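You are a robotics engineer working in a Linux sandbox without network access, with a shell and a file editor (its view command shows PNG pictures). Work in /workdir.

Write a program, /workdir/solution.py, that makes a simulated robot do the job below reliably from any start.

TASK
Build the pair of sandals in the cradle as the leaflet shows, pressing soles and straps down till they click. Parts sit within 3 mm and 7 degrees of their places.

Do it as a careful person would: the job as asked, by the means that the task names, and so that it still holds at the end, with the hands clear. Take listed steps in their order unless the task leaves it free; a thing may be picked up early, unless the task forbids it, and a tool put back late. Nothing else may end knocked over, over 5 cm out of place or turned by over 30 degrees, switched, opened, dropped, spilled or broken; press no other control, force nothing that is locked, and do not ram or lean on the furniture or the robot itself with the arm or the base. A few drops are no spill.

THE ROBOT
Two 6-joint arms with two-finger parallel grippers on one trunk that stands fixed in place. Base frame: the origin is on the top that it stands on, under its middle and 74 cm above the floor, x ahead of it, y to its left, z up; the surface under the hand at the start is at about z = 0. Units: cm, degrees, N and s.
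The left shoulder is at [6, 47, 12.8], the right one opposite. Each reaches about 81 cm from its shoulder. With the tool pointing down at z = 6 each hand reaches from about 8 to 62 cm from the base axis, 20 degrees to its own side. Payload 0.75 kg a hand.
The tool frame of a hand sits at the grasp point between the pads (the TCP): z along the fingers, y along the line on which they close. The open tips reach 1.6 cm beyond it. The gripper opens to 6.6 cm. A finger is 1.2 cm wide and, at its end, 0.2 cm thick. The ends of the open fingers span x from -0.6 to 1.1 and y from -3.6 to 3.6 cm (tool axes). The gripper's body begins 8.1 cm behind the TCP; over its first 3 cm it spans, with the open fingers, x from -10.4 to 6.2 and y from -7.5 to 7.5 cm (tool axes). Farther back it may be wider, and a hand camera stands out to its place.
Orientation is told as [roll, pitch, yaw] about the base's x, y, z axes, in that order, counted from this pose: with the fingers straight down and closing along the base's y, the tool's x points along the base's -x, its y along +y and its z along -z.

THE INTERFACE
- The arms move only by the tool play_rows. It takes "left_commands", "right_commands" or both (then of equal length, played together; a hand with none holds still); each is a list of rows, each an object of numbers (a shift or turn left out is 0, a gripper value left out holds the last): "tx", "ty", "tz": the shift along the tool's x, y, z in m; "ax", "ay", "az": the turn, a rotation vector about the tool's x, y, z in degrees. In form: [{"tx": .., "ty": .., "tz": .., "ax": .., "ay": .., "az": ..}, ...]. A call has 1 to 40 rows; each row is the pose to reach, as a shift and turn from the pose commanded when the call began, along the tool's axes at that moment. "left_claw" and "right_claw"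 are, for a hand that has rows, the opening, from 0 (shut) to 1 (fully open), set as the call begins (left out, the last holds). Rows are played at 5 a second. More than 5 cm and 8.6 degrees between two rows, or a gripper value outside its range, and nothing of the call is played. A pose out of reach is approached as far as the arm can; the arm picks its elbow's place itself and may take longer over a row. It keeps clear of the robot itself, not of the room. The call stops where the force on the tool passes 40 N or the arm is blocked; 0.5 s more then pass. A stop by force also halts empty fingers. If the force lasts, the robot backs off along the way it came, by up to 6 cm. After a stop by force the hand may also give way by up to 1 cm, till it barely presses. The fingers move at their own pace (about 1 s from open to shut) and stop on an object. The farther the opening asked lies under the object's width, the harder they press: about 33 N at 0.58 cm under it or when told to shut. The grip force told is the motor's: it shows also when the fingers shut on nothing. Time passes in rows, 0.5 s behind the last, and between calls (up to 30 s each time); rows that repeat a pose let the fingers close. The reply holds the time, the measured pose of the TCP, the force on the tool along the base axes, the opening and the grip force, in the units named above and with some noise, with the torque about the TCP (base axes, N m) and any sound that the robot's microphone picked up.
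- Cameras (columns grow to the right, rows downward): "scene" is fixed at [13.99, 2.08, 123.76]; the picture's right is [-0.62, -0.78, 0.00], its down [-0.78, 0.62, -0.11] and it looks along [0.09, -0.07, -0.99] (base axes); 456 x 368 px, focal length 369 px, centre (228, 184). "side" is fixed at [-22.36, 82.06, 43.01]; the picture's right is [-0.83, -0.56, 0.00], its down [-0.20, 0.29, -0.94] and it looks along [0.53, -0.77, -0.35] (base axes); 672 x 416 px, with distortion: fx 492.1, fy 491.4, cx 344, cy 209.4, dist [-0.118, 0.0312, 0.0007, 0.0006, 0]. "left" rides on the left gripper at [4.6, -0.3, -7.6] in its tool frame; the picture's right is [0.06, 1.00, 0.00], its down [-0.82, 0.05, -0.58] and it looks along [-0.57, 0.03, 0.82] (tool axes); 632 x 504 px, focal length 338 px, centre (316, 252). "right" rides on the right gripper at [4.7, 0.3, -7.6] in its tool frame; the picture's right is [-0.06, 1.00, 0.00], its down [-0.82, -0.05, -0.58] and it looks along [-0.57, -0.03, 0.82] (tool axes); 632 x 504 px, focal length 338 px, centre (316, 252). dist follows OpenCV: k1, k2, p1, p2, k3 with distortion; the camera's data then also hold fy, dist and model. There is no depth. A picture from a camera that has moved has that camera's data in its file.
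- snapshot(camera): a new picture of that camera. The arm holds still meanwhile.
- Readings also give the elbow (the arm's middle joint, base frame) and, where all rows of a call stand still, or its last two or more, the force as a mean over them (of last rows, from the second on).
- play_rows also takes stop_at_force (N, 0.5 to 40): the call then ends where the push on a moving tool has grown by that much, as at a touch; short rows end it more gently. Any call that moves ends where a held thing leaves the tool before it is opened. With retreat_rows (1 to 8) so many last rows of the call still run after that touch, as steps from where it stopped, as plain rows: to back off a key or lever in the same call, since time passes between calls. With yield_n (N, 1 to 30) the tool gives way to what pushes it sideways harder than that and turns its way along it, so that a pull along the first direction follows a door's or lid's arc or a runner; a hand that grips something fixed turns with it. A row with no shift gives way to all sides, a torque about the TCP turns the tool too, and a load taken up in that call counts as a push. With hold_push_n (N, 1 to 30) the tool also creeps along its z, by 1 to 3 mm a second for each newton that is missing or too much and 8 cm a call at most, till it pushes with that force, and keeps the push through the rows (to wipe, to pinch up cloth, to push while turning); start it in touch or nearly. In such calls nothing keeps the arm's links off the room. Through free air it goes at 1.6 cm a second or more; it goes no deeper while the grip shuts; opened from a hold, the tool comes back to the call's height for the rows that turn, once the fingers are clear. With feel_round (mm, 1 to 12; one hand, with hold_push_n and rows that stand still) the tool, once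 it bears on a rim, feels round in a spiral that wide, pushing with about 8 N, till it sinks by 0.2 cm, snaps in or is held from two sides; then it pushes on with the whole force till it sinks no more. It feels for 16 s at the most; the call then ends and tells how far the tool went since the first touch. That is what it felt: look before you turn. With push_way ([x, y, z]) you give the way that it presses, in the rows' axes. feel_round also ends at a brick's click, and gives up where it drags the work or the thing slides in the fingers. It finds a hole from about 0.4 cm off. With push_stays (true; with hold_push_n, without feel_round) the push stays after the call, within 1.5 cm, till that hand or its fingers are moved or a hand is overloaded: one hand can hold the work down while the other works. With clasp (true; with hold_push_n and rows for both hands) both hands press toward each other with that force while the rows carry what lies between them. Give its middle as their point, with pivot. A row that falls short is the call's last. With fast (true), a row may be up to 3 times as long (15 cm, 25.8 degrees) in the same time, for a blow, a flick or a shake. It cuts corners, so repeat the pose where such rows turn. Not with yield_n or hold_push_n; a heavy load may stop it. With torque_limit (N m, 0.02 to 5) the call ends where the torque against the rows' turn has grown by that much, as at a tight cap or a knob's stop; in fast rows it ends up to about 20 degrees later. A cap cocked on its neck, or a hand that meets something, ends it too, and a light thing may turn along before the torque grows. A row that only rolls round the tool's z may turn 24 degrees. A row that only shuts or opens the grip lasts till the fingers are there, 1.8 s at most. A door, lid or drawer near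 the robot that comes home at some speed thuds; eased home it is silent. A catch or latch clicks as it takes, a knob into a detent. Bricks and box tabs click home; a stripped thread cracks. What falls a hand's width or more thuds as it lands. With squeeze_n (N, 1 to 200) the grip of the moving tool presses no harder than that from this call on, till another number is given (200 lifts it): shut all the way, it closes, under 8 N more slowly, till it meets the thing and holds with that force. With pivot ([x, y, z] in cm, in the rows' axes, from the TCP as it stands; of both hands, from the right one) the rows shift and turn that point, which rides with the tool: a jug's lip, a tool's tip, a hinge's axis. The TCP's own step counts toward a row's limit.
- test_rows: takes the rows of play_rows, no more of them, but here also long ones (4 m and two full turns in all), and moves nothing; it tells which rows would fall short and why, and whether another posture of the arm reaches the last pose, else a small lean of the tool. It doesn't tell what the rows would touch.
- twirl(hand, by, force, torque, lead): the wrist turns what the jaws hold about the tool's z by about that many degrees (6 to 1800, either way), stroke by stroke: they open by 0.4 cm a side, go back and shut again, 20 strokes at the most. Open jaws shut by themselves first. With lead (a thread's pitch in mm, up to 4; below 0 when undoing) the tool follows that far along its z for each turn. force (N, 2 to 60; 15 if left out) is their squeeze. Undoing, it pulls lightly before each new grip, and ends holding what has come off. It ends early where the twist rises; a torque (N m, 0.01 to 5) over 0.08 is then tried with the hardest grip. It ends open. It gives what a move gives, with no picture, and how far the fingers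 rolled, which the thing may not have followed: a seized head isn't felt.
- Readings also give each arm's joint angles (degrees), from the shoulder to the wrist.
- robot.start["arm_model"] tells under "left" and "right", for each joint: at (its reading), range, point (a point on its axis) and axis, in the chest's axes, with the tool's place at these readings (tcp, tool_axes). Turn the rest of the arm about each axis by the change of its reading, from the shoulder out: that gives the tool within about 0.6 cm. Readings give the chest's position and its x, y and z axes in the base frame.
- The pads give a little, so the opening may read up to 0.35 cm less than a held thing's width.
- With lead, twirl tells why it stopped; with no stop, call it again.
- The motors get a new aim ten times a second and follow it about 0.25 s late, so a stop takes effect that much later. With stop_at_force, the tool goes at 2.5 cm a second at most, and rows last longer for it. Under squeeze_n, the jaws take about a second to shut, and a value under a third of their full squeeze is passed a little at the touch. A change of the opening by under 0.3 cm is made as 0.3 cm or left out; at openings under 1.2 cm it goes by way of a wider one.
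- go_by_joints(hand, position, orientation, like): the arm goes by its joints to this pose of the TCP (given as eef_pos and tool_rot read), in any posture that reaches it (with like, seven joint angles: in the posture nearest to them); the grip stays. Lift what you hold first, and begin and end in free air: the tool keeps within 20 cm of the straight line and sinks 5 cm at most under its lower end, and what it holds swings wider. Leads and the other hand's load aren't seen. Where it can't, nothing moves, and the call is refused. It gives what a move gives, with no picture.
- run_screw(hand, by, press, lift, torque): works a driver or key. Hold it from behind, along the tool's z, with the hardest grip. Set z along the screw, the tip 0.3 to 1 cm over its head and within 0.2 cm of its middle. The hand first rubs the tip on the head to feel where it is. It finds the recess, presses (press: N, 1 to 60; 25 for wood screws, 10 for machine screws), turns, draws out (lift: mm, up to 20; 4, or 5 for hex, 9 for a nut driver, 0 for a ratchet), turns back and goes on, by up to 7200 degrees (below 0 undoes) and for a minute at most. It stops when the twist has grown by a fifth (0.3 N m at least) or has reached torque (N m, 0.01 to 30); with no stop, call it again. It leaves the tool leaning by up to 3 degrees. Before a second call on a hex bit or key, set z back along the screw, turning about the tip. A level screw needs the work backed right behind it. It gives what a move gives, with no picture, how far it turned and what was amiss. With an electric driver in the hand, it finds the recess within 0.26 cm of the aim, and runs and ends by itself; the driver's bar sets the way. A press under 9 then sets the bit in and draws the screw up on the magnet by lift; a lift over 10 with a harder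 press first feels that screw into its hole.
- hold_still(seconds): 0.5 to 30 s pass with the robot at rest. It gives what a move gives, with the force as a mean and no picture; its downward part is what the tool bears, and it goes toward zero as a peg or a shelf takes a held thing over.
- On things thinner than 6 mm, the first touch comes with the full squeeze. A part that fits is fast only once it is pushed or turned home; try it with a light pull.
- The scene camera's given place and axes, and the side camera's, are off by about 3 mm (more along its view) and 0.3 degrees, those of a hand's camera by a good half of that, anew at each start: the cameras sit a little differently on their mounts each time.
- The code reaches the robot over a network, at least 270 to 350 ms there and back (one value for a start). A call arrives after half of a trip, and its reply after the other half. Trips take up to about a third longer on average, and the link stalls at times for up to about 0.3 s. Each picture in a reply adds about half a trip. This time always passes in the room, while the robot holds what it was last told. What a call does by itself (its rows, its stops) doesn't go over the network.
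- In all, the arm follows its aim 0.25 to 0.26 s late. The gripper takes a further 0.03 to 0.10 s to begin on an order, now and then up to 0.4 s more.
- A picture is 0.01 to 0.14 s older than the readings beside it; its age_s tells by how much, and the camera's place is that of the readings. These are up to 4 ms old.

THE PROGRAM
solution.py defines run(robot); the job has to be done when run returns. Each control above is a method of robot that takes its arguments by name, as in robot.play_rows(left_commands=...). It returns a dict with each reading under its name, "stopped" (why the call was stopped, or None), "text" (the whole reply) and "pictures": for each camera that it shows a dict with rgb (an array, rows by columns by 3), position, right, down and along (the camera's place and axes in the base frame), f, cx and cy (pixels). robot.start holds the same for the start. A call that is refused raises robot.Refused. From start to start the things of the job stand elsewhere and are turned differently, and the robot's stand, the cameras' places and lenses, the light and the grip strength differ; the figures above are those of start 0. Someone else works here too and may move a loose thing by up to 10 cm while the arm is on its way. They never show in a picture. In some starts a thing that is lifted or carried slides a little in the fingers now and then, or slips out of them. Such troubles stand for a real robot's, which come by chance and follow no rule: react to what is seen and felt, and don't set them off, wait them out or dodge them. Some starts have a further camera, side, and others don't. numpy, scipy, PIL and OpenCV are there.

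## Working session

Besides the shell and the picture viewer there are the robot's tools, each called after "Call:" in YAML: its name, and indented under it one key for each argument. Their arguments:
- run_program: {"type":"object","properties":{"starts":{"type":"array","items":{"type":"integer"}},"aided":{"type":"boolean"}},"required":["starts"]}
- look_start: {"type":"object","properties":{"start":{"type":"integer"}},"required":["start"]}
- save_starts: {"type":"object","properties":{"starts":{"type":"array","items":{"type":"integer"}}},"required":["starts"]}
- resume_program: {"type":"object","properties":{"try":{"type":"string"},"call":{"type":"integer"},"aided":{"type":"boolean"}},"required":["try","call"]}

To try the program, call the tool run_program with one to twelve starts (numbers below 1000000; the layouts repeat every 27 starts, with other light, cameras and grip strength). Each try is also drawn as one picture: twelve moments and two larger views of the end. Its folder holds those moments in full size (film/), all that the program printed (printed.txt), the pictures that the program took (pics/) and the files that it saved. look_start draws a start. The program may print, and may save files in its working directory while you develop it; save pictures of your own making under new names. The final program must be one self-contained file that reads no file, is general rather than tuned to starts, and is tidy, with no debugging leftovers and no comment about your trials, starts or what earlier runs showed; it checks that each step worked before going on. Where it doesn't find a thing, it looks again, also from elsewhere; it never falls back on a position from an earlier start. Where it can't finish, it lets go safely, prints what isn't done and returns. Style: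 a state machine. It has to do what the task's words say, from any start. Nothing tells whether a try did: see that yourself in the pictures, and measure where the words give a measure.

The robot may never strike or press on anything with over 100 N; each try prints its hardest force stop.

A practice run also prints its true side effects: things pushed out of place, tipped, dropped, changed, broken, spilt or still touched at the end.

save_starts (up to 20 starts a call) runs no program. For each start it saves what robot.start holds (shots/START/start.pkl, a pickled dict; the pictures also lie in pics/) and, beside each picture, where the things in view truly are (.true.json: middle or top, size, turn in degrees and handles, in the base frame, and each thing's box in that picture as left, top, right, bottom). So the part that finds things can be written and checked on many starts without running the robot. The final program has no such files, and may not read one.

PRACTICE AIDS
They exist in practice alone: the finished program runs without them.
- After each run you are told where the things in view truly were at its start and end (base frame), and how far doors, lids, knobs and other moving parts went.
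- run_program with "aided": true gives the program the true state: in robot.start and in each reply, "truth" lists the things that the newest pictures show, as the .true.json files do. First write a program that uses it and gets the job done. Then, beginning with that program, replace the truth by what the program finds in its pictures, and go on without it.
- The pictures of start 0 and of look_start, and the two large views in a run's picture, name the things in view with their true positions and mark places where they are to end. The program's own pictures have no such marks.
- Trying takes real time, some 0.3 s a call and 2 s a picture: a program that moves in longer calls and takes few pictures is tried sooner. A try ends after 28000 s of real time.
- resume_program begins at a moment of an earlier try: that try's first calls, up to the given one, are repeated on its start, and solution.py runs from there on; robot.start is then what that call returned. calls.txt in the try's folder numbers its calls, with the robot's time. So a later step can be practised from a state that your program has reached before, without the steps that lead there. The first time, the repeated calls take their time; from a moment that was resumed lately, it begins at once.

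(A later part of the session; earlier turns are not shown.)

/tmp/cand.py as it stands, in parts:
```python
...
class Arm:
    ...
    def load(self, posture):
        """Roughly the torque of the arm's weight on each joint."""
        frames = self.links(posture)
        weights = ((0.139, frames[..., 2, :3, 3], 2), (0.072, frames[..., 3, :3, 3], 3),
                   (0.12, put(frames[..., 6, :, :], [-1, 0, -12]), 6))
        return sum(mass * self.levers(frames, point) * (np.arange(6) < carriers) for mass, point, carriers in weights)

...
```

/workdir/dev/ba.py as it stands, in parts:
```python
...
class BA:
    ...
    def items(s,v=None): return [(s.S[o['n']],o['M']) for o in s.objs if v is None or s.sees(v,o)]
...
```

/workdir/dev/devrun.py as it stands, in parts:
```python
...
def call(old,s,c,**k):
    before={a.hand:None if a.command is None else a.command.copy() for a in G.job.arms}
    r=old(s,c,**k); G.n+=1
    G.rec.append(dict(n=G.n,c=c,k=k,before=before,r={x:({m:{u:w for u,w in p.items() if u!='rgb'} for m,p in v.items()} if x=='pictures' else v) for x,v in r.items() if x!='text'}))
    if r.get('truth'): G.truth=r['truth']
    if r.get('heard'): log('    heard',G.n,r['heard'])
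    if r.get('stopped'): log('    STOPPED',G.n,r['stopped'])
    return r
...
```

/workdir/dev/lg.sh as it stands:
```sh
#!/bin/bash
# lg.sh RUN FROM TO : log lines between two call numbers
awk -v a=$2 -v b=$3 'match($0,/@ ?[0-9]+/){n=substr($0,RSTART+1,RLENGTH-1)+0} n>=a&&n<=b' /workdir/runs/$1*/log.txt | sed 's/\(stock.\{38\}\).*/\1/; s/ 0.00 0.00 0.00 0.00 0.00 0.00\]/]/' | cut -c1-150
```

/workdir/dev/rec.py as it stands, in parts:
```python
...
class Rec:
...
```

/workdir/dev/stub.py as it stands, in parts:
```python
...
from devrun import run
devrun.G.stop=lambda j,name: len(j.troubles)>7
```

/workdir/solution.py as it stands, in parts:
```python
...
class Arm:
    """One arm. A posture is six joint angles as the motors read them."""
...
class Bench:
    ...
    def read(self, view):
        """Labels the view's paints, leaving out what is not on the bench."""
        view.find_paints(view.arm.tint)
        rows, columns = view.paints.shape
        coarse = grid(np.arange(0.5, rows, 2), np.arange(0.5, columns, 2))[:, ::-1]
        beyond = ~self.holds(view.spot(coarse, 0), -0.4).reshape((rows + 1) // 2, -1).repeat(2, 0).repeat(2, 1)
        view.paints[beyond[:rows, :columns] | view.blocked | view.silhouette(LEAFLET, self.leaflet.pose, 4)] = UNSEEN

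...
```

Call:
run_program:
  starts: [125,136,137,138,139,140,141,142,143,144,145,146]

```text
start 125: the program ran to its end; ended at 1496 s after 759 calls; force stops 0; side effects: none; picture: runs/035_start125/film.png
truly, at the start (base frame, cm): left outsole middle [27.3, 14.0, 0.8], turned 9.0 degrees; heel cushion middle [30.8, 41.7, 0.8], turned -170.0 degrees; right outsole middle [23.1, -20.2, 0.8], turned -171.0 degrees; heel cushion middle [42.8, -54.1, 0.8], turned -121.0 degrees; left cork midsole middle [30.4, 23.8, 0.9], turned -1.0 degrees; left footbed middle [30.7, 34.6, 0.4], turned 0.0 degrees; heel strap middle [28.2, 48.0, 0.9], turned 10.0 degrees; ankle strap middle [40.2, 48.8, 0.8], turned -68.0 degrees; middle strap middle [56.8, 31.5, 0.8], turned -153.0 degrees; toe strap middle [25.0, 32.7, 1.4], turned -105.0 degrees; right cork midsole middle [21.4, -31.0, 0.9], turned -5.0 degrees; right footbed middle [34.0, -44.6, 0.4], turned 4.0 degrees; heel strap middle [64.3, -25.1, 0.9], turned -28.0 degrees; ankle strap middle [46.3, -4.8, 0.8], turned 133.0 degrees; middle strap middle [37.8, -33.7, 0.8], turned -108.0 degrees; toe strap middle [24.5, -48.1, 1.2], turned -160.0 degrees
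truly, at the end (base frame, cm): left outsole middle [32.2, 2.6, 2.0], turned 0.0 degrees; heel cushion middle [26.0, 2.6, 3.4], turned 10.0 degrees; right outsole middle [32.3, -8.5, 2.0], turned 0.0 degrees; heel cushion middle [26.0, -8.6, 3.4], turned -123.0 degrees; left cork midsole middle [32.2, 2.6, 3.0], turned 0.0 degrees; left footbed middle [32.2, 2.6, 3.9], turned 0.0 degrees; heel strap middle [26.4, 2.7, 5.1], turned 0.0 degrees; ankle strap middle [31.5, 2.8, 5.4], turned 179.0 degrees; middle strap middle [34.4, 2.7, 4.9], turned 180.0 degrees; toe strap middle [37.4, 2.4, 4.5], turned 180.0 degrees; right cork midsole middle [32.3, -8.5, 3.0], turned 0.0 degrees; right footbed middle [32.3, -8.5, 3.9], turned 0.0 degrees; heel strap middle [26.4, -8.7, 5.1], turned 0.0 degrees; ankle strap middle [31.6, -8.8, 5.4], turned 180.0 degrees; middle strap middle [34.5, -8.7, 4.9], turned -179.0 degrees; toe strap middle [37.4, -8.4, 4.5], turned -180.0 degrees
Both sandals are built.
Slides in the fingers: 0. Troubles: the outsole isn't where it was.

start 136: the program ran to its end; ended at 1655 s after 864 calls; force stops 0; side effects: none; picture: runs/035_start136/film.png
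truly, at the start (base frame, cm): left outsole middle [28.9, 14.8, 0.8], turned -5.0 degrees; heel cushion middle [50.4, 35.3, 0.8], turned -11.0 degrees; right outsole middle [29.1, -20.4, 0.8], turned -2.0 degrees; heel cushion middle [46.7, -52.1, 0.8], turned -86.0 degrees; left cork midsole middle [25.6, 24.6, 0.9], turned 3.0 degrees; left footbed middle [26.3, 36.8, 0.4], turned -4.0 degrees; heel strap middle [53.5, 27.5, 0.9], turned -123.0 degrees; ankle strap middle [60.2, 34.9, 0.8], turned 133.0 degrees; middle strap middle [45.5, 5.0, 0.8], turned 48.0 degrees; toe strap middle [29.5, 50.6, 0.8], turned 64.0 degrees; right cork midsole middle [30.7, -30.7, 0.9], turned 0.0 degrees; right footbed middle [24.6, -41.3, 0.4], turned -12.0 degrees; heel strap middle [45.0, -59.2, 0.9], turned 161.0 degrees; ankle strap middle [25.7, -39.5, 1.6], turned 77.0 degrees; middle strap middle [59.3, -37.7, 0.8], turned -137.0 degrees; toe strap middle [23.9, -52.4, 0.8], turned 8.0 degrees
truly, at the end (base frame, cm): left outsole middle [32.2, 2.6, 2.0], turned 0.0 degrees; heel cushion middle [26.0, 2.7, 3.4], turned -57.0 degrees; right outsole middle [32.3, -8.6, 2.0], turned 0.0 degrees; heel cushion middle [26.0, -8.6, 3.4], turned 123.0 degrees; left cork midsole middle [32.2, 2.6, 3.0], turned 0.0 degrees; left footbed middle [32.2, 2.6, 3.9], turned 0.0 degrees; heel strap middle [26.4, 2.7, 5.1], turned 1.0 degrees; ankle strap middle [31.6, 2.8, 5.4], turned -180.0 degrees; middle strap middle [34.5, 2.8, 4.9], turned 180.0 degrees; toe strap middle [37.4, 2.5, 4.5], turned 179.0 degrees; right cork midsole middle [32.3, -8.6, 3.0], turned 0.0 degrees; right footbed middle [32.3, -8.6, 3.9], turned 0.0 degrees; heel strap middle [26.4, -8.7, 5.1],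 turned 0.0 degrees; ankle strap middle [31.6, -8.8, 5.4], turned -180.0 degrees; middle strap middle [34.5, -8.7, 4.9], turned -180.0 degrees; toe strap middle [37.4, -8.4, 4.5], turned -180.0 degrees
Both sandals are built.
Slides in the fingers: 1. Troubles: the cork midsole doesn't lie in its place; the cork midsole doesn't lie in its place; the middle strap isn't where it was; no loose middle strap shows.

start 137: the program ran to its end; ended at 1377 s after 706 calls; force stops 0; side effects: none; picture: runs/035_start137/film.png
truly, at the start (base frame, cm): left outsole middle [26.9, 13.2, 0.8], turned -18.0 degrees; heel cushion middle [27.7, 41.3, 0.8], turned 85.0 degrees; right outsole middle [27.8, -19.5, 0.8], turned -6.0 degrees; heel cushion middle [39.4, -59.7, 0.8], turned -167.0 degrees; left cork midsole middle [30.0, 24.4, 0.9], turned 2.0 degrees; left footbed middle [28.3, 33.7, 0.4], turned -1.0 degrees; heel strap middle [36.1, 42.2, 0.9], turned 129.0 degrees; ankle strap middle [54.3, 42.8, 0.8], turned 50.0 degrees; middle strap middle [56.7, 26.1, 0.8], turned -123.0 degrees; toe strap middle [42.4, 18.7, 0.8], turned 5.0 degrees; right cork midsole middle [18.2, -31.5, 0.9], turned -4.0 degrees; right footbed middle [26.0, -43.0, 0.4], turned -11.0 degrees; heel strap middle [24.6, -44.8, 1.4], turned 175.0 degrees; ankle strap middle [63.0, -42.7, 0.8], turned 107.0 degrees; middle strap middle [29.0, -53.1, 0.8], turned -94.0 degrees; toe strap middle [19.7, -54.7, 0.8], turned 64.0 degrees
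truly, at the end (base frame, cm): left outsole middle [32.1, 2.5, 2.0], turned 0.0 degrees; heel cushion middle [25.9, 2.6, 3.4], turned 73.0 degrees; right outsole middle [32.2, -8.5, 2.0], turned 0.0 degrees; heel cushion middle [26.0, -8.5, 3.4], turned 32.0 degrees; left cork midsole middle [32.1, 2.5, 3.0], turned 0.0 degrees; left footbed middle [32.1, 2.6, 3.9], turned 0.0 degrees; heel strap middle [26.3, 2.7, 5.1], turned 0.0 degrees; ankle strap middle [31.5, 2.8, 5.4], turned -180.0 degrees; middle strap middle [34.4, 2.7, 4.9], turned -180.0 degrees; toe strap middle [37.3, 2.5, 4.5], turned -180.0 degrees; right cork midsole middle [32.2, -8.5, 3.0], turned 0.0 degrees; right footbed middle [32.2, -8.5, 3.9], turned 0.0 degrees; heel strap middle [26.4, -8.6, 5.1], turned 0.0 degrees; ankle strap middle [31.6, -8.7, 5.4], turned 180.0 degrees; middle strap middle [34.5, -8.7, 4.9], turned 180.0 degrees; toe strap middle [37.4, -8.4, 4.5], turned 180.0 degrees
Both sandals are built.
Slides in the fingers: 1. Troubles: none.

start 138: the program ran to its end; ended at 1344 s after 688 calls; force stops 0; side effects: none; picture: runs/035_start138/film.png
truly, at the start (base frame, cm): left outsole middle [22.2, 12.9, 0.8], turned 5.0 degrees; heel cushion middle [20.2, 49.0, 0.8], turned -8.0 degrees; right outsole middle [46.1, -6.4, 0.8], turned -89.0 degrees; heel cushion middle [41.6, -58.5, 0.8], turned 58.0 degrees; left cork midsole middle [28.7, 22.8, 0.9], turned -4.0 degrees; left footbed middle [30.7, 34.6, 0.4], turned 0.0 degrees; heel strap middle [42.9, 33.4, 1.6], turned -173.0 degrees; ankle strap middle [26.1, 32.0, 1.4], turned -90.0 degrees; middle strap middle [40.1, 12.8, 2.4], turned 170.0 degrees; toe strap middle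 [55.0, 28.4, 0.8], turned -42.0 degrees; right cork midsole middle [28.4, -22.4, 0.9], turned 5.0 degrees; right footbed middle [29.6, -38.6, 0.4], turned 7.0 degrees; heel strap middle [56.8, -30.2, 0.9], turned -84.0 degrees; ankle strap middle [38.4, -51.3, 0.8], turned 131.0 degrees; middle strap middle [50.5, -45.3, 2.4], turned 11.0 degrees; toe strap middle [22.3, -43.4, 1.2], turned -118.0 degrees
truly, at the end (base frame, cm): left outsole middle [32.2, 2.5, 2.0], turned 0.0 degrees; heel cushion middle [26.0, 2.5, 3.4], turned -150.0 degrees; right outsole middle [32.2, -8.5, 2.0], turned 0.0 degrees; heel cushion middle [25.9, -8.5, 3.4], turned -100.0 degrees; left cork midsole middle [32.2, 2.5, 3.0], turned 0.0 degrees; left footbed middle [32.2, 2.5, 3.9], turned 0.0 degrees; heel strap middle [26.4, 2.6, 5.1], turned 1.0 degrees; ankle strap middle [31.5, 2.7, 5.4], turned -180.0 degrees; middle strap middle [34.4, 2.7, 4.9], turned -179.0 degrees; toe strap middle [37.4, 2.4, 4.5], turned 180.0 degrees; right cork midsole middle [32.2, -8.5, 3.0], turned 0.0 degrees; right footbed middle [32.2, -8.5, 3.9], turned 0.0 degrees; heel strap middle [26.4, -8.6, 5.1], turned -1.0 degrees; ankle strap middle [31.5, -8.7, 5.4], turned 180.0 degrees; middle strap middle [34.5, -8.7, 4.9], turned 0.0 degrees; toe strap middle [37.4, -8.4, 4.5], turned 180.0 degrees
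Both sandals are built.
Slides in the fingers: 0. Troubles: none.

start 139: the program ran to its end; ended at 1479 s after 760 calls; force stops 0; side effects: none; picture: runs/035_start139/film.png
truly, at the start (base frame, cm): left outsole middle [16.1, 13.2, 0.8], turned 12.0 degrees; heel cushion middle [42.2, 27.0, 0.8], turned -40.0 degrees; right outsole middle [26.7, -25.9, 0.8], turned -85.0 degrees; heel cushion middle [52.3, -40.8, 0.8], turned 145.0 degrees; left cork midsole middle [29.3, 23.7, 0.9], turned -1.0 degrees; left footbed middle [21.7, 36.3, 0.4], turned -4.0 degrees; heel strap middle [9.6, 21.6, 0.9], turned 112.0 degrees; ankle strap middle [41.1, -22.1, 0.8], turned -21.0 degrees; middle strap middle [56.9, 23.6, 0.8], turned -119.0 degrees; toe strap middle [63.7, 39.8, 0.8], turned -67.0 degrees; right cork midsole middle [27.3, -53.9, 0.9], turned 28.0 degrees; right footbed middle [30.7, -40.6, 0.4], turned 0.0 degrees; heel strap middle [66.6, -38.7, 0.9], turned -132.0 degrees; ankle strap middle [15.0, -5.9, 0.8], turned 159.0 degrees; middle strap middle [36.7, 14.6, 0.8], turned 17.0 degrees; toe strap middle [44.9, -52.4, 0.8], turned -48.0 degrees
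truly, at the end (base frame, cm): left outsole middle [32.3, 2.5, 2.0], turned 0.0 degrees; heel cushion middle [26.0, 2.5, 3.4], turned 164.0 degrees; right outsole middle [32.3, -8.6, 2.0], turned 0.0 degrees; heel cushion middle [26.0, -8.7, 3.4], turned -13.0 degrees; left cork midsole middle [32.3, 2.5, 3.0], turned 0.0 degrees; left footbed middle [32.3, 2.5, 3.9], turned 0.0 degrees; heel strap middle [26.4, 2.6, 5.1], turned 1.0 degrees; ankle strap middle [31.6, -8.8, 5.4], turned -179.0 degrees; middle strap middle [34.5, 2.7, 4.9], turned 180.0 degrees; toe strap middle [37.4, 2.4, 4.5], turned -180.0 degrees; right cork midsole middle [32.3, -8.6, 3.0], turned 1.0 degrees; right footbed middle [32.3, -8.6, 3.9], turned 1.0 degrees; heel strap middle [26.4, -8.8, 5.1], turned 0.0 degrees; ankle strap middle [31.6, 2.7, 5.4], turned -180.0 degrees; middle strap middle [34.5, -8.7, 4.9], turned -180.0 degrees; toe strap middle [37.4, -8.4, 4.5], turned -179.0 degrees
Both sandals are built.
Slides in the fingers: 1. Troubles: the middle strap isn't where it was.

start 140: the program ran to its end; ended at 1460 s after 752 calls; force stops 0; side effects: none; picture: runs/035_start140/film.png
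truly, at the start (base frame, cm): left outsole middle [24.1, 13.3, 0.8], turned 19.0 degrees; heel cushion middle [57.2, 21.0, 0.8], turned -31.0 degrees; right outsole middle [27.7, -27.5, 0.8], turned -25.0 degrees; heel cushion middle [59.5, -38.6, 0.8], turned -60.0 degrees; left cork midsole middle [29.7, 25.0, 0.9], turned -2.0 degrees; left footbed middle [27.1, 38.7, 0.4], turned -28.0 degrees; heel strap middle [59.7, 48.2, 0.9], turned -112.0 degrees; ankle strap middle [31.6, 44.2, 0.8], turned 39.0 degrees; middle strap middle [46.8, -8.6, 0.8], turned -143.0 degrees; toe strap middle [60.4, 30.0, 0.8], turned 153.0 degrees; right cork midsole middle [30.2, -55.0, 0.9], turned 90.0 degrees; right footbed middle [31.4, -39.6, 0.4], turned 1.0 degrees; heel strap middle [46.1, -31.8, 1.6], turned 159.0 degrees; ankle strap middle [46.9, 2.3, 0.8], turned 59.0 degrees; middle strap middle [44.3, -53.7, 0.8], turned 63.0 degrees; toe strap middle [23.3, -41.1, 1.2], turned -116.0 degrees
truly, at the end (base frame, cm): left outsole middle [32.2, 2.5, 2.0], turned 0.0 degrees; heel cushion middle [26.0, 2.5, 3.4], turned -132.0 degrees; right outsole middle [32.2, -8.6, 2.0], turned 0.0 degrees; heel cushion middle [26.0, -8.7, 3.4], turned -101.0 degrees; left cork midsole middle [32.2, 2.5, 3.0], turned 0.0 degrees; left footbed middle [32.2, 2.5, 3.9], turned 1.0 degrees; heel strap middle [26.4, 2.6, 5.1], turned 0.0 degrees; ankle strap middle [31.6, 2.7, 5.4], turned -179.0 degrees; middle strap middle [34.5, 2.7, 4.9], turned -179.0 degrees; toe strap middle [37.4, 2.4, 4.5], turned -180.0 degrees; right cork midsole middle [32.2, -8.6, 3.0], turned 0.0 degrees; right footbed middle [32.2, -8.6, 3.9], turned 1.0 degrees; heel strap middle [26.4, -8.8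, 5.1], turned 0.0 degrees; ankle strap middle [31.6, -8.8, 5.4], turned -180.0 degrees; middle strap middle [34.5, -8.8, 4.9], turned -180.0 degrees; toe strap middle [37.4, -8.5, 4.5], turned -180.0 degrees
Both sandals are built.
Slides in the fingers: 2. Troubles: none.

start 141: the program ran to its end; ended at 1378 s after 720 calls; force stops 0; side effects: none; picture: runs/035_start141/film.png
truly, at the start (base frame, cm): left outsole middle [25.7, 15.2, 0.8], turned -176.0 degrees; heel cushion middle [29.3, 42.1, 0.8], turned 90.0 degrees; right outsole middle [31.2, -20.2, 0.8], turned -12.0 degrees; heel cushion middle [34.5, -56.9, 0.8], turned -147.0 degrees; left cork midsole middle [25.1, 24.6, 0.9], turned -1.0 degrees; left footbed middle [28.0, 34.9, 0.4], turned -5.0 degrees; heel strap middle [41.1, 42.4, 0.9], turned 178.0 degrees; ankle strap middle [48.4, 50.0, 0.8], turned -52.0 degrees; middle strap middle [62.3, 21.9, 0.8], turned -164.0 degrees; toe strap middle [11.5, 30.0, 0.8], turned 86.0 degrees; right cork midsole middle [30.7, -30.7, 0.9], turned 0.0 degrees; right footbed middle [30.7, -40.6, 0.4], turned 0.0 degrees; heel strap middle [60.3, -41.5, 0.9], turned -83.0 degrees; ankle strap middle [29.8, -49.3, 0.8], turned -104.0 degrees; middle strap middle [63.0, -34.8, 0.8], turned -125.0 degrees; toe strap middle [21.2, -38.4, 1.2], turned 154.0 degrees
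truly, at the end (base frame, cm): left outsole middle [32.2, 2.6, 2.0], turned 0.0 degrees; heel cushion middle [26.0, 2.6, 3.4], turned 33.0 degrees; right outsole middle [32.2, -8.5, 2.0], turned 0.0 degrees; heel cushion middle [26.0, -8.6, 3.4], turned 172.0 degrees; left cork midsole middle [32.2, 2.6, 3.0], turned 0.0 degrees; left footbed middle [32.2, 2.6, 3.9], turned 0.0 degrees; heel strap middle [26.4, 2.7, 5.1], turned 1.0 degrees; ankle strap middle [31.5, 2.8, 5.4], turned 180.0 degrees; middle strap middle [34.5, 2.7, 4.9], turned 180.0 degrees; toe strap middle [37.4, 2.5, 4.5], turned -180.0 degrees; right cork midsole middle [32.2, -8.5, 3.0], turned 0.0 degrees; right footbed middle [32.2, -8.5, 3.9], turned 0.0 degrees; heel strap middle [26.4, -8.6, 5.1], turned 0.0 degrees; ankle strap middle [31.6, -8.7, 5.4], turned 179.0 degrees; middle strap middle [34.5, -8.7, 4.9], turned 180.0 degrees; toe strap middle [37.4, -8.4, 4.5], turned -180.0 degrees
Both sandals are built.
Slides in the fingers: 0. Troubles: the outsole isn't where it was.

start 142: the program ran to its end; ended at 1380 s after 714 calls; force stops 0; side effects: none; picture: runs/035_start142/film.png
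truly, at the start (base frame, cm): left outsole middle [20.4, 12.4, 0.8], turned 163.0 degrees; heel cushion middle [54.1, 34.2, 0.8], turned -36.0 degrees; right outsole middle [33.4, -21.6, 0.8], turned -4.0 degrees; heel cushion middle [53.4, -38.5, 0.8], turned 160.0 degrees; left cork midsole middle [29.0, 24.7, 0.9], turned -4.0 degrees; left footbed middle [29.8, 34.5, 0.4], turned 0.0 degrees; heel strap middle [58.8, 39.4, 0.9], turned 84.0 degrees; ankle strap middle [47.8, -0.4, 0.8], turned -98.0 degrees; middle strap middle [40.5, 34.9, 1.2], turned -2.0 degrees; toe strap middle [32.4, 46.4, 0.8], turned -144.0 degrees; right cork midsole middle [10.6, -29.3, 0.9], turned 6.0 degrees; right footbed middle [34.5, -38.0, 0.4], turned -10.0 degrees; heel strap middle [32.7, -52.6, 0.9], turned 119.0 degrees; ankle strap middle [47.6, -12.7, 0.8], turned -12.0 degrees; middle strap middle [42.2, -47.2, 0.8], turned -37.0 degrees; toe strap middle [28.2, -35.1, 1.2], turned 134.0 degrees
truly, at the end (base frame, cm): left outsole middle [32.2, 2.5, 2.0], turned 0.0 degrees; heel cushion middle [26.0, 2.6, 3.4], turned -46.0 degrees; right outsole middle [32.3, -8.5, 2.0], turned 0.0 degrees; heel cushion middle [26.0, -8.5, 3.4], turned 11.0 degrees; left cork midsole middle [32.2, 2.5, 3.0], turned 0.0 degrees; left footbed middle [32.2, 2.5, 3.9], turned 0.0 degrees; heel strap middle [26.4, 2.7, 5.1], turned 1.0 degrees; ankle strap middle [31.5, 2.8, 5.4], turned 179.0 degrees; middle strap middle [34.5, 2.7, 4.9], turned 180.0 degrees; toe strap middle [37.4, 2.4, 4.5], turned 180.0 degrees; right cork midsole middle [32.3, -8.5, 3.0], turned -1.0 degrees; right footbed middle [32.3, -8.5, 3.9], turned -1.0 degrees; heel strap middle [26.4, -8.6, 5.1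], turned -1.0 degrees; ankle strap middle [31.6, -8.7, 5.4], turned 179.0 degrees; middle strap middle [34.5, -8.7, 4.9], turned 180.0 degrees; toe strap middle [37.4, -8.5, 4.5], turned 179.0 degrees
Both sandals are built.
Slides in the fingers: 3. Troubles: stopped in row 6 (right hand): the held thing left the tool; the commanded pose is now the measured one; the outsole isn't in the fingers.

start 143: the program ran to its end; ended at 1413 s after 723 calls; force stops 0; side effects: none; picture: runs/035_start143/film.png
truly, at the start (base frame, cm): left outsole middle [26.8, 20.4, 0.8], turned -4.0 degrees; heel cushion middle [12.1, 3.4, 0.8], turned -65.0 degrees; right outsole middle [16.8, -15.6, 0.8], turned 2.0 degrees; heel cushion middle [47.1, -43.3, 0.8], turned 20.0 degrees; left cork midsole middle [28.8, 30.5, 0.9], turned 2.0 degrees; left footbed middle [25.7, 39.6, 0.4], turned 0.0 degrees; heel strap middle [34.5, 43.7, 0.9], turned -125.0 degrees; ankle strap middle [24.1, 49.9, 0.8], turned 158.0 degrees; middle strap middle [8.4, 22.4, 0.8], turned 70.0 degrees; toe strap middle [42.1, 47.0, 2.0], turned 69.0 degrees; right cork midsole middle [24.5, -25.4, 0.9], turned -1.0 degrees; right footbed middle [25.7, -35.6, 0.4], turned 0.0 degrees; heel strap middle [20.9, -52.6, 0.9], turned -50.0 degrees; ankle strap middle [34.9, -34.0, 1.3], turned 27.0 degrees; middle strap middle [25.8, -34.1, 1.5], turned 47.0 degrees; toe strap middle [24.7, -42.3, 0.8], turned -20.0 degrees
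truly, at the end (base frame, cm): left outsole middle [27.3, 7.5, 2.0], turned 0.0 degrees; heel cushion middle [21.0, 7.6, 3.4], turned 167.0 degrees; right outsole middle [27.1, -3.5, 2.0], turned 0.0 degrees; heel cushion middle [20.9, -3.6, 3.4], turned 4.0 degrees; left cork midsole middle [27.3, 7.5, 3.0], turned 0.0 degrees; left footbed middle [27.3, 7.5, 3.9], turned 0.0 degrees; heel strap middle [21.4, 7.6, 5.1], turned 1.0 degrees; ankle strap middle [26.6, 7.7, 5.4], turned 180.0 degrees; middle strap middle [29.5, 7.7, 4.9], turned -180.0 degrees; toe strap middle [32.4, 7.4, 4.5], turned -180.0 degrees; right cork midsole middle [27.1, -3.5, 3.0], turned 0.0 degrees; right footbed middle [27.1, -3.5, 3.9], turned 1.0 degrees; heel strap middle [21.3, -3.7, 5.1], turned 0.0 degrees; ankle strap middle [26.4, -3.7, 5.4], turned -179.0 degrees; middle strap middle [29.4, -3.7, 4.9], turned -179.0 degrees; toe strap middle [32.3, -3.4, 4.5], turned -179.0 degrees
Both sandals are built.
Slides in the fingers: 0. Troubles: none.

start 144: the program ran to its end; ended at 1835 s after 976 calls; force stops 0; side effects: none; picture: runs/035_start144/film.png
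truly, at the start (base frame, cm): left outsole middle [33.9, 15.4, 0.8], turned -4.0 degrees; heel cushion middle [51.8, 24.5, 0.8], turned 150.0 degrees; right outsole middle [33.3, -19.8, 0.8], turned 1.0 degrees; left cork midsole middle [30.9, 24.9, 0.9], turned -2.0 degrees; left footbed middle [25.6, 35.9, 0.4], turned 12.0 degrees; heel strap middle [38.7, 36.5, 0.9], turned -96.0 degrees; ankle strap middle [47.7, -1.2, 0.8], turned 41.0 degrees; middle strap middle [50.7, 45.6, 0.8], turned -65.0 degrees; toe strap middle [33.7, 48.0, 0.8], turned -160.0 degrees; right cork midsole middle [30.2, -29.7, 0.9], turned -5.0 degrees; right footbed middle [28.8, -41.8, 0.4], turned -8.0 degrees; heel strap middle [13.3, -31.6, 0.9], turned -119.0 degrees; ankle strap middle [48.2, -10.4, 0.8], turned -102.0 degrees; middle strap middle [34.2, -39.4, 1.3], turned 82.0 degrees; toe strap middle [59.1, -28.9, 0.8], turned -7.0 degrees; sandal leaflet middle [63.1, -1.6, 13.3], turned -90.0 degrees
truly, at the end (base frame, cm): left outsole middle [32.3, 2.5, 2.0], turned 0.0 degrees; heel cushion middle [26.0, 2.5, 3.4], turned -21.0 degrees; right outsole middle [32.3, -8.6, 2.0], turned 0.0 degrees; heel cushion middle [26.0, -8.6, 3.4], turned 33.0 degrees; left cork midsole middle [32.3, 2.5, 3.0], turned 0.0 degrees; left footbed middle [32.3, 2.5, 3.9], turned 0.0 degrees; heel strap middle [26.4, 2.6, 5.1], turned 0.0 degrees; ankle strap middle [31.6, 2.7, 5.4], turned -180.0 degrees; middle strap middle [34.5, 2.7, 4.9], turned -180.0 degrees; toe strap middle [37.4, 2.4, 4.5], turned -180.0 degrees; right cork midsole middle [32.3, -8.6, 3.0], turned 0.0 degrees; right footbed middle [32.3, -8.6, 3.9], turned 0.0 degrees; heel strap middle [26.4, -8.7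, 5.1], turned 0.0 degrees; ankle strap middle [31.6, -8.8, 5.4], turned -180.0 degrees; middle strap middle [34.5, -8.8, 4.9], turned -180.0 degrees; toe strap middle [37.4, -8.5, 4.5], turned -179.0 degrees
Both sandals are built.
Slides in the fingers: 3. Troubles: stopped in row 1 (left hand): the held thing left the tool; the commanded pose is now the measured one; the cork midsole isn't in the fingers; the cork midsole doesn't go into its place.

start 145: the program ran to its end; ended at 1927 s after 666 calls; force stops 0; side effects: none; picture: runs/035_start145/film.png
truly, at the start (base frame, cm): left outsole middle [28.5, 13.9, 0.8], turned 5.0 degrees; heel cushion middle [11.3, 36.1, 0.8], turned 164.0 degrees; right outsole middle [29.0, -20.1, 0.8], turned -4.0 degrees; heel cushion middle [56.2, -44.0, 0.8], turned -105.0 degrees; left cork midsole middle [26.8, 25.1, 0.9], turned -4.0 degrees; left footbed middle [25.5, 34.8, 0.4], turned 5.0 degrees; heel strap middle [38.8, 34.6, 0.9], turned 75.0 degrees; ankle strap middle [42.4, 16.6, 0.8], turned 6.0 degrees; middle strap middle [37.7, 44.9, 0.8], turned 77.0 degrees; toe strap middle [61.1, 36.8, 0.8], turned -7.0 degrees; right cork midsole middle [27.0, -31.0, 0.9], turned -7.0 degrees; right footbed middle [24.7, -43.2, 0.4], turned 10.0 degrees; heel strap middle [57.0, -26.6, 0.9], turned -51.0 degrees; ankle strap middle [14.2, -1.4, 0.8], turned -142.0 degrees; middle strap middle [46.0, 3.1, 0.8], turned 82.0 degrees; toe strap middle [33.9, -54.7, 0.8], turned 166.0 degrees
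truly, at the end (base frame, cm): left outsole middle [32.2, 2.5, 2.0], turned 0.0 degrees; heel cushion middle [11.3, 36.1, 0.8], turned 164.0 degrees; right outsole middle [32.3, -8.5, 2.0], turned 0.0 degrees; heel cushion middle [26.0, -8.5, 3.4], turned -139.0 degrees; left cork midsole middle [32.2, 2.5, 3.0], turned 0.0 degrees; left footbed middle [25.5, 34.8, 0.4], turned 5.0 degrees; heel strap middle [38.8, 34.6, 0.9], turned 75.0 degrees; ankle strap middle [42.4, 16.6, 0.8], turned 6.0 degrees; middle strap middle [37.7, 44.9, 0.8], turned 77.0 degrees; toe strap middle [61.1, 36.8, 0.8], turned -7.0 degrees; right cork midsole middle [32.3, -8.5, 3.0], turned 0.0 degrees; right footbed middle [24.7, -43.2, 0.4], turned 10.0 degrees; heel strap middle [57.0, -26.6, 0.9], turned -51.0 degrees; ankle strap middle [14.2, -1.4, 0.8], turned -142.0 degrees; middle strap middle [46.0, 3.1, 0.8], turned 82.0 degrees; toe strap middle [33.9, -54.7, 0.8], turned 166.0 degrees
Not done: left heel cushion, left footbed, right footbed, left toe strap, right toe strap, left middle strap, right middle strap, left ankle strap, right ankle strap, left heel strap, right heel strap.
Slides in the fingers: 0. Troubles: the left arm didn't follow; the left arm didn't follow; go_by_joints was refused: it found no way there; nothing moved; the left arm didn't follow; go_by_joints was refused: it found no way there; nothing moved; the left arm didn't follow; the left arm didn't follow; the left arm didn't follow; the left arm didn't follow; the left arm didn't follow; the left arm didn't follow; the left arm didn't follow; the left arm didn't follow; the left arm didn't follow; go_by_joints was refused: it found no way there; nothing moved; the left arm didn't follow; the left arm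 didn't follow; the left arm didn't follow; the left arm didn't follow; the left arm didn't follow; the left arm didn't follow; the left arm didn't follow; the left arm didn't follow; the left arm didn't follow; the left arm didn't follow; the left arm didn't follow; go_by_joints was refused: it found no way there; nothing moved; the left arm didn't follow; the left arm didn't follow; the left arm didn't follow.

start 146: the program ran to its end; ended at 1573 s after 810 calls; force stops 0; side effects: none; picture: runs/035_start146/film.png
truly, at the start (base frame, cm): left outsole middle [17.6, 12.5, 0.8], turned 1.0 degrees; heel cushion middle [19.7, 23.3, 0.8], turned 52.0 degrees; right outsole middle [33.8, -24.1, 0.8], turned 162.0 degrees; heel cushion middle [47.2, -54.2, 0.8], turned -131.0 degrees; left cork midsole middle [33.4, 23.1, 0.9], turned -1.0 degrees; left footbed middle [23.7, 37.4, 0.4], turned -20.0 degrees; heel strap middle [29.9, 49.7, 0.9], turned 17.0 degrees; ankle strap middle [46.8, 0.8, 0.8], turned -102.0 degrees; middle strap middle [24.6, 35.8, 1.5], turned -172.0 degrees; toe strap middle [42.9, 47.8, 0.8], turned -27.0 degrees; right cork midsole middle [37.2, -54.4, 0.9], turned -103.0 degrees; right footbed middle [24.4, -39.1, 0.4], turned -6.0 degrees; heel strap middle [23.3, -56.3, 0.9], turned 107.0 degrees; ankle strap middle [10.2, -28.5, 0.8], turned 69.0 degrees; middle strap middle [59.7, -43.7, 0.8], turned 70.0 degrees; toe strap middle [58.4, -30.1, 0.8], turned 163.0 degrees
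truly, at the end (base frame, cm): left outsole middle [32.2, 2.5, 2.0], turned 0.0 degrees; heel cushion middle [26.0, 2.6, 3.4], turned -104.0 degrees; right outsole middle [32.2, -8.6, 2.0], turned 0.0 degrees; heel cushion middle [25.9, -8.6, 3.4], turned -150.0 degrees; left cork midsole middle [32.2, 2.5, 3.0], turned 0.0 degrees; left footbed middle [32.2, 2.5, 3.9], turned 0.0 degrees; heel strap middle [26.3, 2.6, 5.1], turned 0.0 degrees; ankle strap middle [31.5, 2.7, 5.4], turned 180.0 degrees; middle strap middle [34.4, 2.7, 4.9], turned -180.0 degrees; toe strap middle [37.3, 2.4, 4.5], turned 180.0 degrees; right cork midsole middle [32.2, -8.6, 3.0], turned 0.0 degrees; right footbed middle [32.2, -8.6, 3.9], turned 0.0 degrees; heel strap middle [26.3, -8.7, 5.1], turned 1.0 degrees; ankle strap middle [31.5, -8.8, 5.4], turned 180.0 degrees; middle strap middle [34.4, -8.7, 4.9], turned -180.0 degrees; toe strap middle [37.3, -8.4, 4.5], turned -180.0 degrees
Both sandals are built.
Slides in the fingers: 1. Troubles: stopped in row 8 (left hand): the held thing left the tool; the commanded pose is now the measured one; the heel cushion isn't in the fingers; the middle strap isn't where it was.
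```

View /workdir/runs/035_start145/film.png

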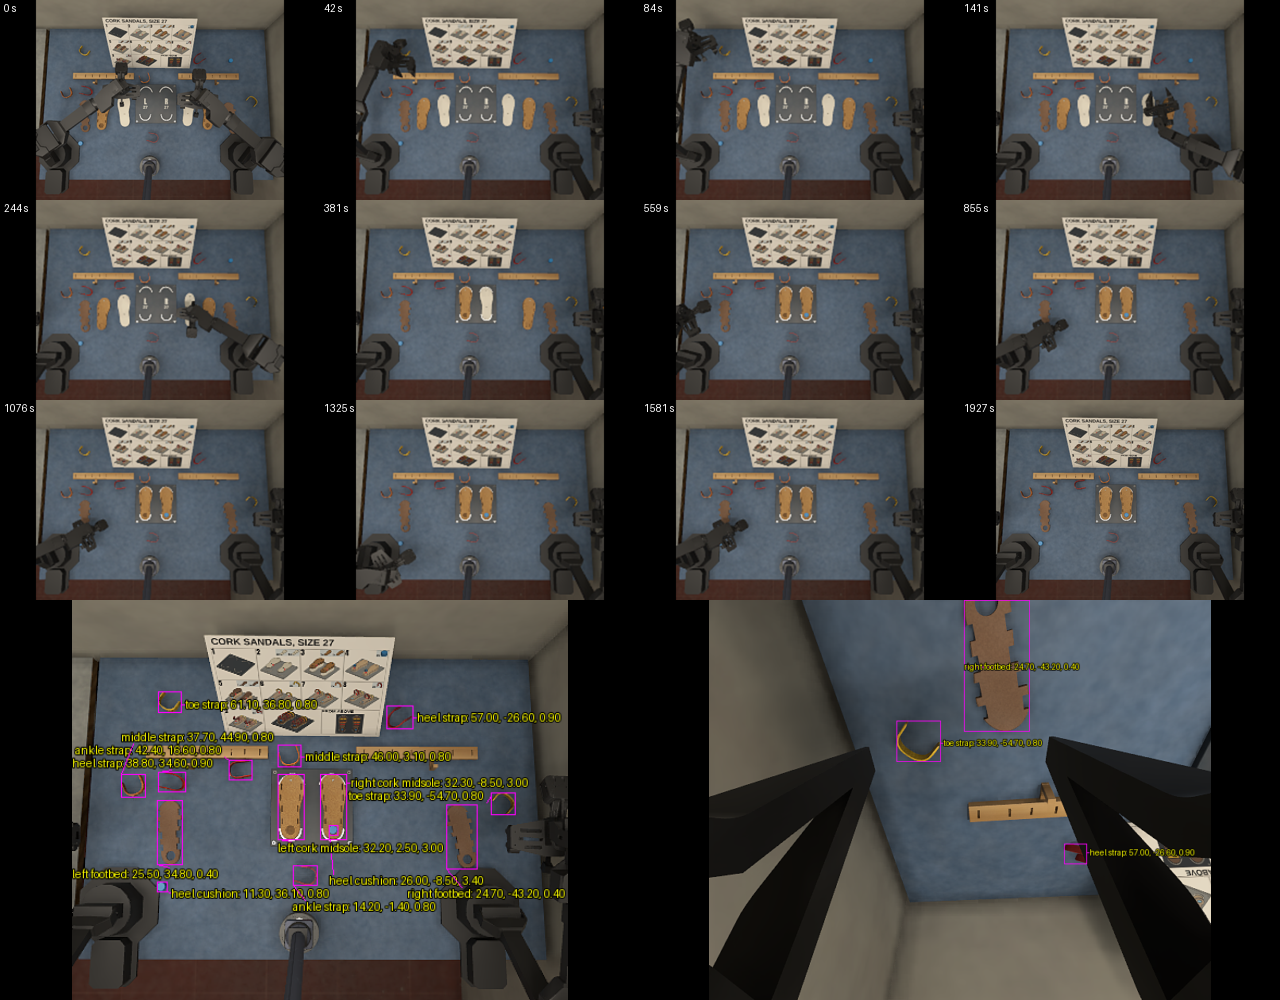

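```bash
cd /workdir; sed -n '262,330p' runs/035_start145/calls.txt | tr '\n' ';' | cut -c1-2200; echo; python3 - <<'EOF'
import json,glob,os
d='runs/035_start145'
for f in sorted(glob.glob(d+'/pics/*_left.json'),key=lambda f:int(os.path.basename(f).split('_')[0])):
    n=int(os.path.basename(f).split('_')[0]); j=json.load(open(f))
    if 240<n<400: print(n,j['position'],j['along'])
EOF
```

```text
262 590.8 s play_rows;263 593.7 s play_rows;264 595.2 s play_rows;265 596.3 s go_by_joints;266 597.8 s play_rows;267 600.8 s play_rows;268 601.2 s snapshot;269 603.9 s play_rows;270 604.3 s snapshot;271 623.5 s play_rows;272 623.9 s snapshot;273 625.6 s play_rows;274 626.7 s play_rows;275 627.8 s play_rows;276 629.5 s play_rows;277 630.9 s play_rows;278 633.4 s play_rows;279 634.9 s play_rows;280 637.7 s play_rows;281 639.2 s play_rows;282 640.3 s go_by_joints;283 641.8 s play_rows;284 644.4 s play_rows;285 644.7 s snapshot;286 647.5 s play_rows;287 647.8 s snapshot;288 651.7 s play_rows;289 652.1 s snapshot;290 684.9 s play_rows;291 685.3 s snapshot;292 687.0 s play_rows;293 688.0 s play_rows;294 689.1 s play_rows;295 690.6 s play_rows;296 692.0 s play_rows;297 693.0 s play_rows;298 694.8 s play_rows;299 696.1 s play_rows;300 698.6 s play_rows;301 700.1 s play_rows;302 701.2 s go_by_joints;303 702.8 s play_rows;304 704.9 s play_rows;305 705.3 s snapshot;306 708.0 s play_rows;307 708.4 s snapshot;308 741.4 s play_rows;309 741.8 s snapshot;310 743.7 s play_rows;311 744.8 s play_rows;312 745.9 s play_rows;313 747.6 s play_rows;314 748.9 s play_rows;315 751.3 s play_rows;316 752.8 s play_rows;317 753.9 s go_by_joints;318 755.4 s play_rows;319 758.3 s play_rows;320 758.6 s snapshot;321 762.5 s play_rows;322 762.9 s snapshot;323 765.0 s play_rows;324 765.4 s snapshot;325 798.1 s play_rows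;326 798.4 s snapshot;327 800.3 s play_rows;328 801.4 s play_rows;329 802.5 s play_rows;330 804.3 s play_rows;

280 [12.38, 33.24, 17.05] [0.0664, -0.0897, -0.9938]
291 [16.16, 38.68, 24.91] [-0.1691, -0.3816, -0.9087]
293 [8.05, 37.8, 24.25] [0.1743, -0.5656, -0.8061]
296 [19.12, 46.18, 24.84] [0.0868, -0.4126, -0.9068]
298 [12.41, 33.4, 16.98] [0.0672, -0.0876, -0.9938]
313 [14.49, 40.72, 31.07] [0.0247, -0.6067, -0.7946]
315 [8.78, 35.14, 32.28] [0.0759, -0.2684, -0.9603]
318 [12.39, 33.36, 17.18] [0.0685, -0.0878, -0.9938]
332 [7.97, 37.82, 28.12] [0.1721, -0.5686, -0.8044]
334 [0.64, 34.28, 28.99] [0.34, -0.1793, -0.9232]
336 [16.13, 38.68, 28.91] [-0.1697, -0.3769, -0.9106]
339 [12.45, 33.29, 17.17] [0.0654, -0.0891, -0.9939]
353 [8.89, 35.12, 32.27] [0.0779, -0.267, -0.9606]
355 [14.47, 40.62, 31.14] [0.026, -0.6112, -0.7911]
358 [12.41, 33.29, 17.12] [0.0649, -0.0933, -0.9936]
369 [17.72, 40.92, 24.92] [-0.0878, -0.4037, -0.9107]
371 [3.4, 33.33, 24.92] [0.3719, -0.1036, -0.9224]
373 [-0.45, 26.33, 24.96] [0.3452, -0.1729, -0.9224]
376 [12.4, 33.26, 17.19] [0.0707, -0.088, -0.9936]
388 [16.24, 38.66, 28.87] [-0.1698, -0.3767, -0.9106]
390 [7.93, 37.79, 28.27] [0.1695, -0.5678, -0.8056]
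392 [0.68, 34.28, 29.02] [0.3448, -0.1781, -0.9216]
395 [12.47, 33.24, 17.22] [0.0646, -0.0863, -0.9942]
```

```bash
cd /workdir && python3 - <<'EOF'
p='dev/devrun.py'; s=open(p).read()
s=s.replace("for x,v in r.items() if x!='text'}))","for x,v in r.items()}))")
open(p,'w').write(s)
EOF
cp dev/stub.py solution.py && sed -i 's/len(j.troubles)>7/len(j.troubles)>2/' solution.py && cat solution.py; grep -n "MOVE heel cushion" runs/0[23]*/log.txt | grep -E "at \[1[0-3] 3[4-8]" | cut -c1-200; ls -d runs/*start10 runs/*start37 runs/*start64 2>/dev/null
```

```text
import sys; sys.path.insert(0,'/workdir/dev')
import devrun
from devrun import run
devrun.G.stop=lambda j,name: len(j.troubles)>2
runs/026_start37/log.txt:149:MOVE heel cushion 1 at [11 36 1] c21.4 left w2.3+1.8 b28 q [-63 -4 145 -3 67 -1] > [-76 20 104 33 42 104] 
runs/029_start64/log.txt:227:MOVE heel cushion 1 at [11 36 1] c21.4 left w2.3+1.8 b21 q [-66 -4 146 -1 68 1] > [-75 20 104 33 42 105] 
runs/026_start37
runs/029_start64
```

Call:
run_program:
  starts: [145]
  aided: true

```text
start 145: the program ran to its end; ended at 636 s after 293 calls; force stops 0; side effects: none; picture: runs/036_start145/film.png
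truly, at the start (base frame, cm): left outsole middle [28.5, 13.9, 0.8], turned 5.0 degrees; heel cushion middle [11.3, 36.1, 0.8], turned 164.0 degrees; right outsole middle [29.0, -20.1, 0.8], turned -4.0 degrees; heel cushion middle [56.2, -44.0, 0.8], turned -105.0 degrees; left cork midsole middle [26.8, 25.1, 0.9], turned -4.0 degrees; left footbed middle [25.5, 34.8, 0.4], turned 5.0 degrees; heel strap middle [38.8, 34.6, 0.9], turned 75.0 degrees; ankle strap middle [42.4, 16.6, 0.8], turned 6.0 degrees; middle strap middle [37.7, 44.9, 0.8], turned 77.0 degrees; toe strap middle [61.1, 36.8, 0.8], turned -7.0 degrees; right cork midsole middle [27.0, -31.0, 0.9], turned -7.0 degrees; right footbed middle [24.7, -43.2, 0.4], turned 10.0 degrees; heel strap middle [57.0, -26.6, 0.9], turned -51.0 degrees; ankle strap middle [14.2, -1.4, 0.8], turned -142.0 degrees; middle strap middle [46.0, 3.1, 0.8], turned 82.0 degrees; toe strap middle [33.9, -54.7, 0.8], turned 166.0 degrees
truly, at the end (base frame, cm): left outsole middle [32.2, 2.5, 2.0], turned 0.0 degrees; heel cushion middle [11.3, 36.1, 0.8], turned 164.0 degrees; right outsole middle [32.3, -8.5, 2.0], turned 0.0 degrees; heel cushion middle [26.0, -8.6, 3.4], turned -152.0 degrees; left cork midsole middle [32.2, 2.5, 3.0], turned 0.0 degrees; left footbed middle [25.5, 34.8, 0.4], turned 5.0 degrees; heel strap middle [38.8, 34.6, 0.9], turned 75.0 degrees; ankle strap middle [42.4, 16.6, 0.8], turned 6.0 degrees; middle strap middle [37.7, 44.9, 0.8], turned 77.0 degrees; toe strap middle [61.1, 36.8, 0.8], turned -7.0 degrees; right cork midsole middle [32.3, -8.5, 3.0], turned 0.0 degrees; right footbed middle [24.7, -43.2, 0.4], turned 10.0 degrees; heel strap middle [57.0, -26.6, 0.9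], turned -51.0 degrees; ankle strap middle [14.2, -1.4, 0.8], turned -142.0 degrees; middle strap middle [46.0, 3.1, 0.8], turned 82.0 degrees; toe strap middle [33.9, -54.7, 0.8], turned 166.0 degrees
Not done: left heel cushion, left footbed, right footbed, left toe strap, right toe strap, left middle strap, right middle strap, left ankle strap, right ankle strap, left heel strap, right heel strap.
Slides in the fingers: 0. Troubles: the left arm didn't follow; the left arm didn't follow; the left arm didn't follow.
calls 293 moves 8 troubles 3 474s
```

```bash
cd /workdir && cp dev/candidate_035.py solution.py && bash dev/lg.sh 036 225 300; python3 - <<'EOF'
import sys; sys.path[:0]=['/workdir/dev']
from rec import *
R=Rec('036')
a=Arm(None,'left')
for n in range(232,262):
    e=R.rec[n]
    if e['c']=='snapshot': continue
    r=e['r']; q=np.delete(r['left_joint angles'],2)*a.signs
    nxt=R.rec[n+1]['before']['left']
    print(n,e['c'],len(e['k'].get('left_commands',[])),'q',q,'cmd',nxt,'F',r['left_contact_force'],r['left_eef_pos'])
for n in range(232,262):
    t=R.rec[n]['r']['text']
    extra=[l for l in t.split('\n') if not l.startswith(('left_','right_','t:','chest','truth'))]
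    if R.rec[n]['c']!='snapshot' and extra: print(n,' | '.join(extra)[:400])
EOF
```

```text
  insert @229 347s
    sink 230 0.67 went [0.06 0.07 -0.57] F [0.6, 0.7, 2.5] proud 0.65
    sink 231 0.45 went [-0.01 -0.04 -0.42] F [0.1, 0.7, 5.6] proud 0.23
  inspect @233 353s
    register 234 [-0.00 0.01 0.05 0.11 0.09 0.04 0.03 0.01 0.02 -0.00 -0.02 -0.04] [727 623]
    confirm 234 True moved [0.03 -0.00 0.07] 0.1 [132 104] truth d=[0.32 0.25 0.09] yaw -152.0 tilt 0
    in_place True [0.03 0.00 0.07] [0.03 -0.00 0.07 0.00 0.00 0.09] [132 104]
DONE heel cushion -1 @ 234
  approach @234 371s
MOVE heel cushion 1 at [11 36 1] c14.4 left w2.3+1.8 b-3 q [-63 -4 146 -3 68 -1] > [-53 39 70 -29 84 -60] 
    confirm 238 True moved [0.02 0.03 -0.01] 0.0 [144 128] truth d=[-0.03 0.18 -0.01] yaw 164.0 tilt 0
  take @238 382s
TROUBLE 249 take the left arm didn't follow
  recover @249 389s
  search @252 390s
    confirm 259 False moved [0.00 0.00 0.00] 0.0 [144 128] truth d=[0.20 11.45 0.12] yaw -152.0 tilt 0
    stock 3 views: 11 loose 5 built; heel cushi
  approach @259 416s
MOVE heel cushion 1 at [11 36 1] c16.4 left w2.3+1.8 b-3 q [-63 -4 146 -3 68 -1] > [-53 39 70 -29 84 -60] 
    confirm 261 True moved [0.01 -0.00 -0.03] 0.0 [144 134] truth d=[-0.02 0.17 -0.04] yaw 164.0 tilt 0
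  take @261 425s
TROUBLE 270 take the left arm didn't follow
  recover @270 431s
  search @273 433s
    confirm 280 True moved [-16.11 32.46 -0.11] 10.4 [144 114] truth d=[-1.21 -0.79 2.61] yaw 164.0 tilt 0
    in_place False [16.31 32.66 0.01] [-15.85 32.59 -0.01 -0.00 0.00 10.42] [144 114]
    stock 3 views: 11 loose 5 built; heel cushi
  approach @280 458s
MOVE heel cushion 1 at [11 36 1] c18.4 left w2.3+1.8 b-3 q [-63 -4 146 -3 68 -1] > [-53 39 70 -29 84 -60] 
    confirm 282 True moved [0.01 0.02 0.00] 0.0 [144 129] truth d=[-0.01 0.19 -0.04] yaw 164.0 tilt 0
  take @282 467s
TROUBLE 293 take the left arm didn't follow
  recover @293 474sTraceback (most recent call last):
  File "<stdin>", line 3, in <module>
  File "/workdir/dev/rec.py", line 7, in __init__
    s.dir=glob.glob(f'/workdir/runs/{run}*')[0]; d=pickle.load(open(s.dir+'/rec.pkl','rb')); s.rec={e['n']:e for e in d['rec']}; s.looks={e['n']:e for e in d['looks']}
                                                   ~~~~~~~~~~~^^^^^^^^^^^^^^^^^^^^^^^^^^^^^
AttributeError: Can't get attribute 'Robot' on <module '__main__' from '<stdin>'>
```

```bash
cd /workdir && python3 - <<'EOF'
p='dev/devrun.py'; s=open(p).read()
s=s.replace("if x=='pictures' else v) for x,v in r.items()}))","if x=='pictures' else ''.join(v) if x=='text' else v) for x,v in r.items()}))")
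open(p,'w').write(s)
import pickle
class Text(str): pass
class U(pickle.Unpickler):
    def find_class(s,m,n): return Text if m=='__main__' else super().find_class(m,n)
d=U(open('runs/036_start145/rec.pkl','rb')).load()
for e in d['rec']: e['r']['text']=''.join(e['r']['text'])
pickle.dump(d,open('runs/036_start145/rec.pkl','wb'))
EOF
python3 - <<'EOF'
import sys; sys.path[:0]=['/workdir/dev']
from rec import *
R=Rec('036')
a=Arm(None,'left')
for n in range(235,254):
    e=R.rec[n]
    if e['c']=='snapshot': continue
    r=e['r']; q=np.delete(r['left_joint angles'],2)*a.signs
    nxt=R.rec[n+1]['before']['left']
    print(n,e['c'],len(e['k'].get('left_commands',[])),'q',q,'cmd',nxt,'F',r['left_contact_force'],r['left_eef_pos'])
for n in range(239,252):
    t=R.rec[n]['r']['text']
    extra=[l for l in t.split('\n') if not l.startswith(('left_','right_','t:','chest','truth'))]
    if R.rec[n]['c']!='snapshot' and extra: print(n,' | '.join(extra)[:400])
EOF
```

```text
Traceback (most recent call last):
  File "<stdin>", line 8, in <module>
  File "<stdin>", line 7, in find_class
ModuleNotFoundError: No module named 'c_vision'
Traceback (most recent call last):
  File "<stdin>", line 3, in <module>
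  File "/workdir/dev/rec.py", line 7, in __init__
    s.dir=glob.glob(f'/workdir/runs/{run}*')[0]; d=pickle.load(open(s.dir+'/rec.pkl','rb')); s.rec={e['n']:e for e in d['rec']}; s.looks={e['n']:e for e in d['looks']}
                                                   ~~~~~~~~~~~^^^^^^^^^^^^^^^^^^^^^^^^^^^^^
AttributeError: Can't get attribute 'Robot' on <module '__main__' from '<stdin>'>
```

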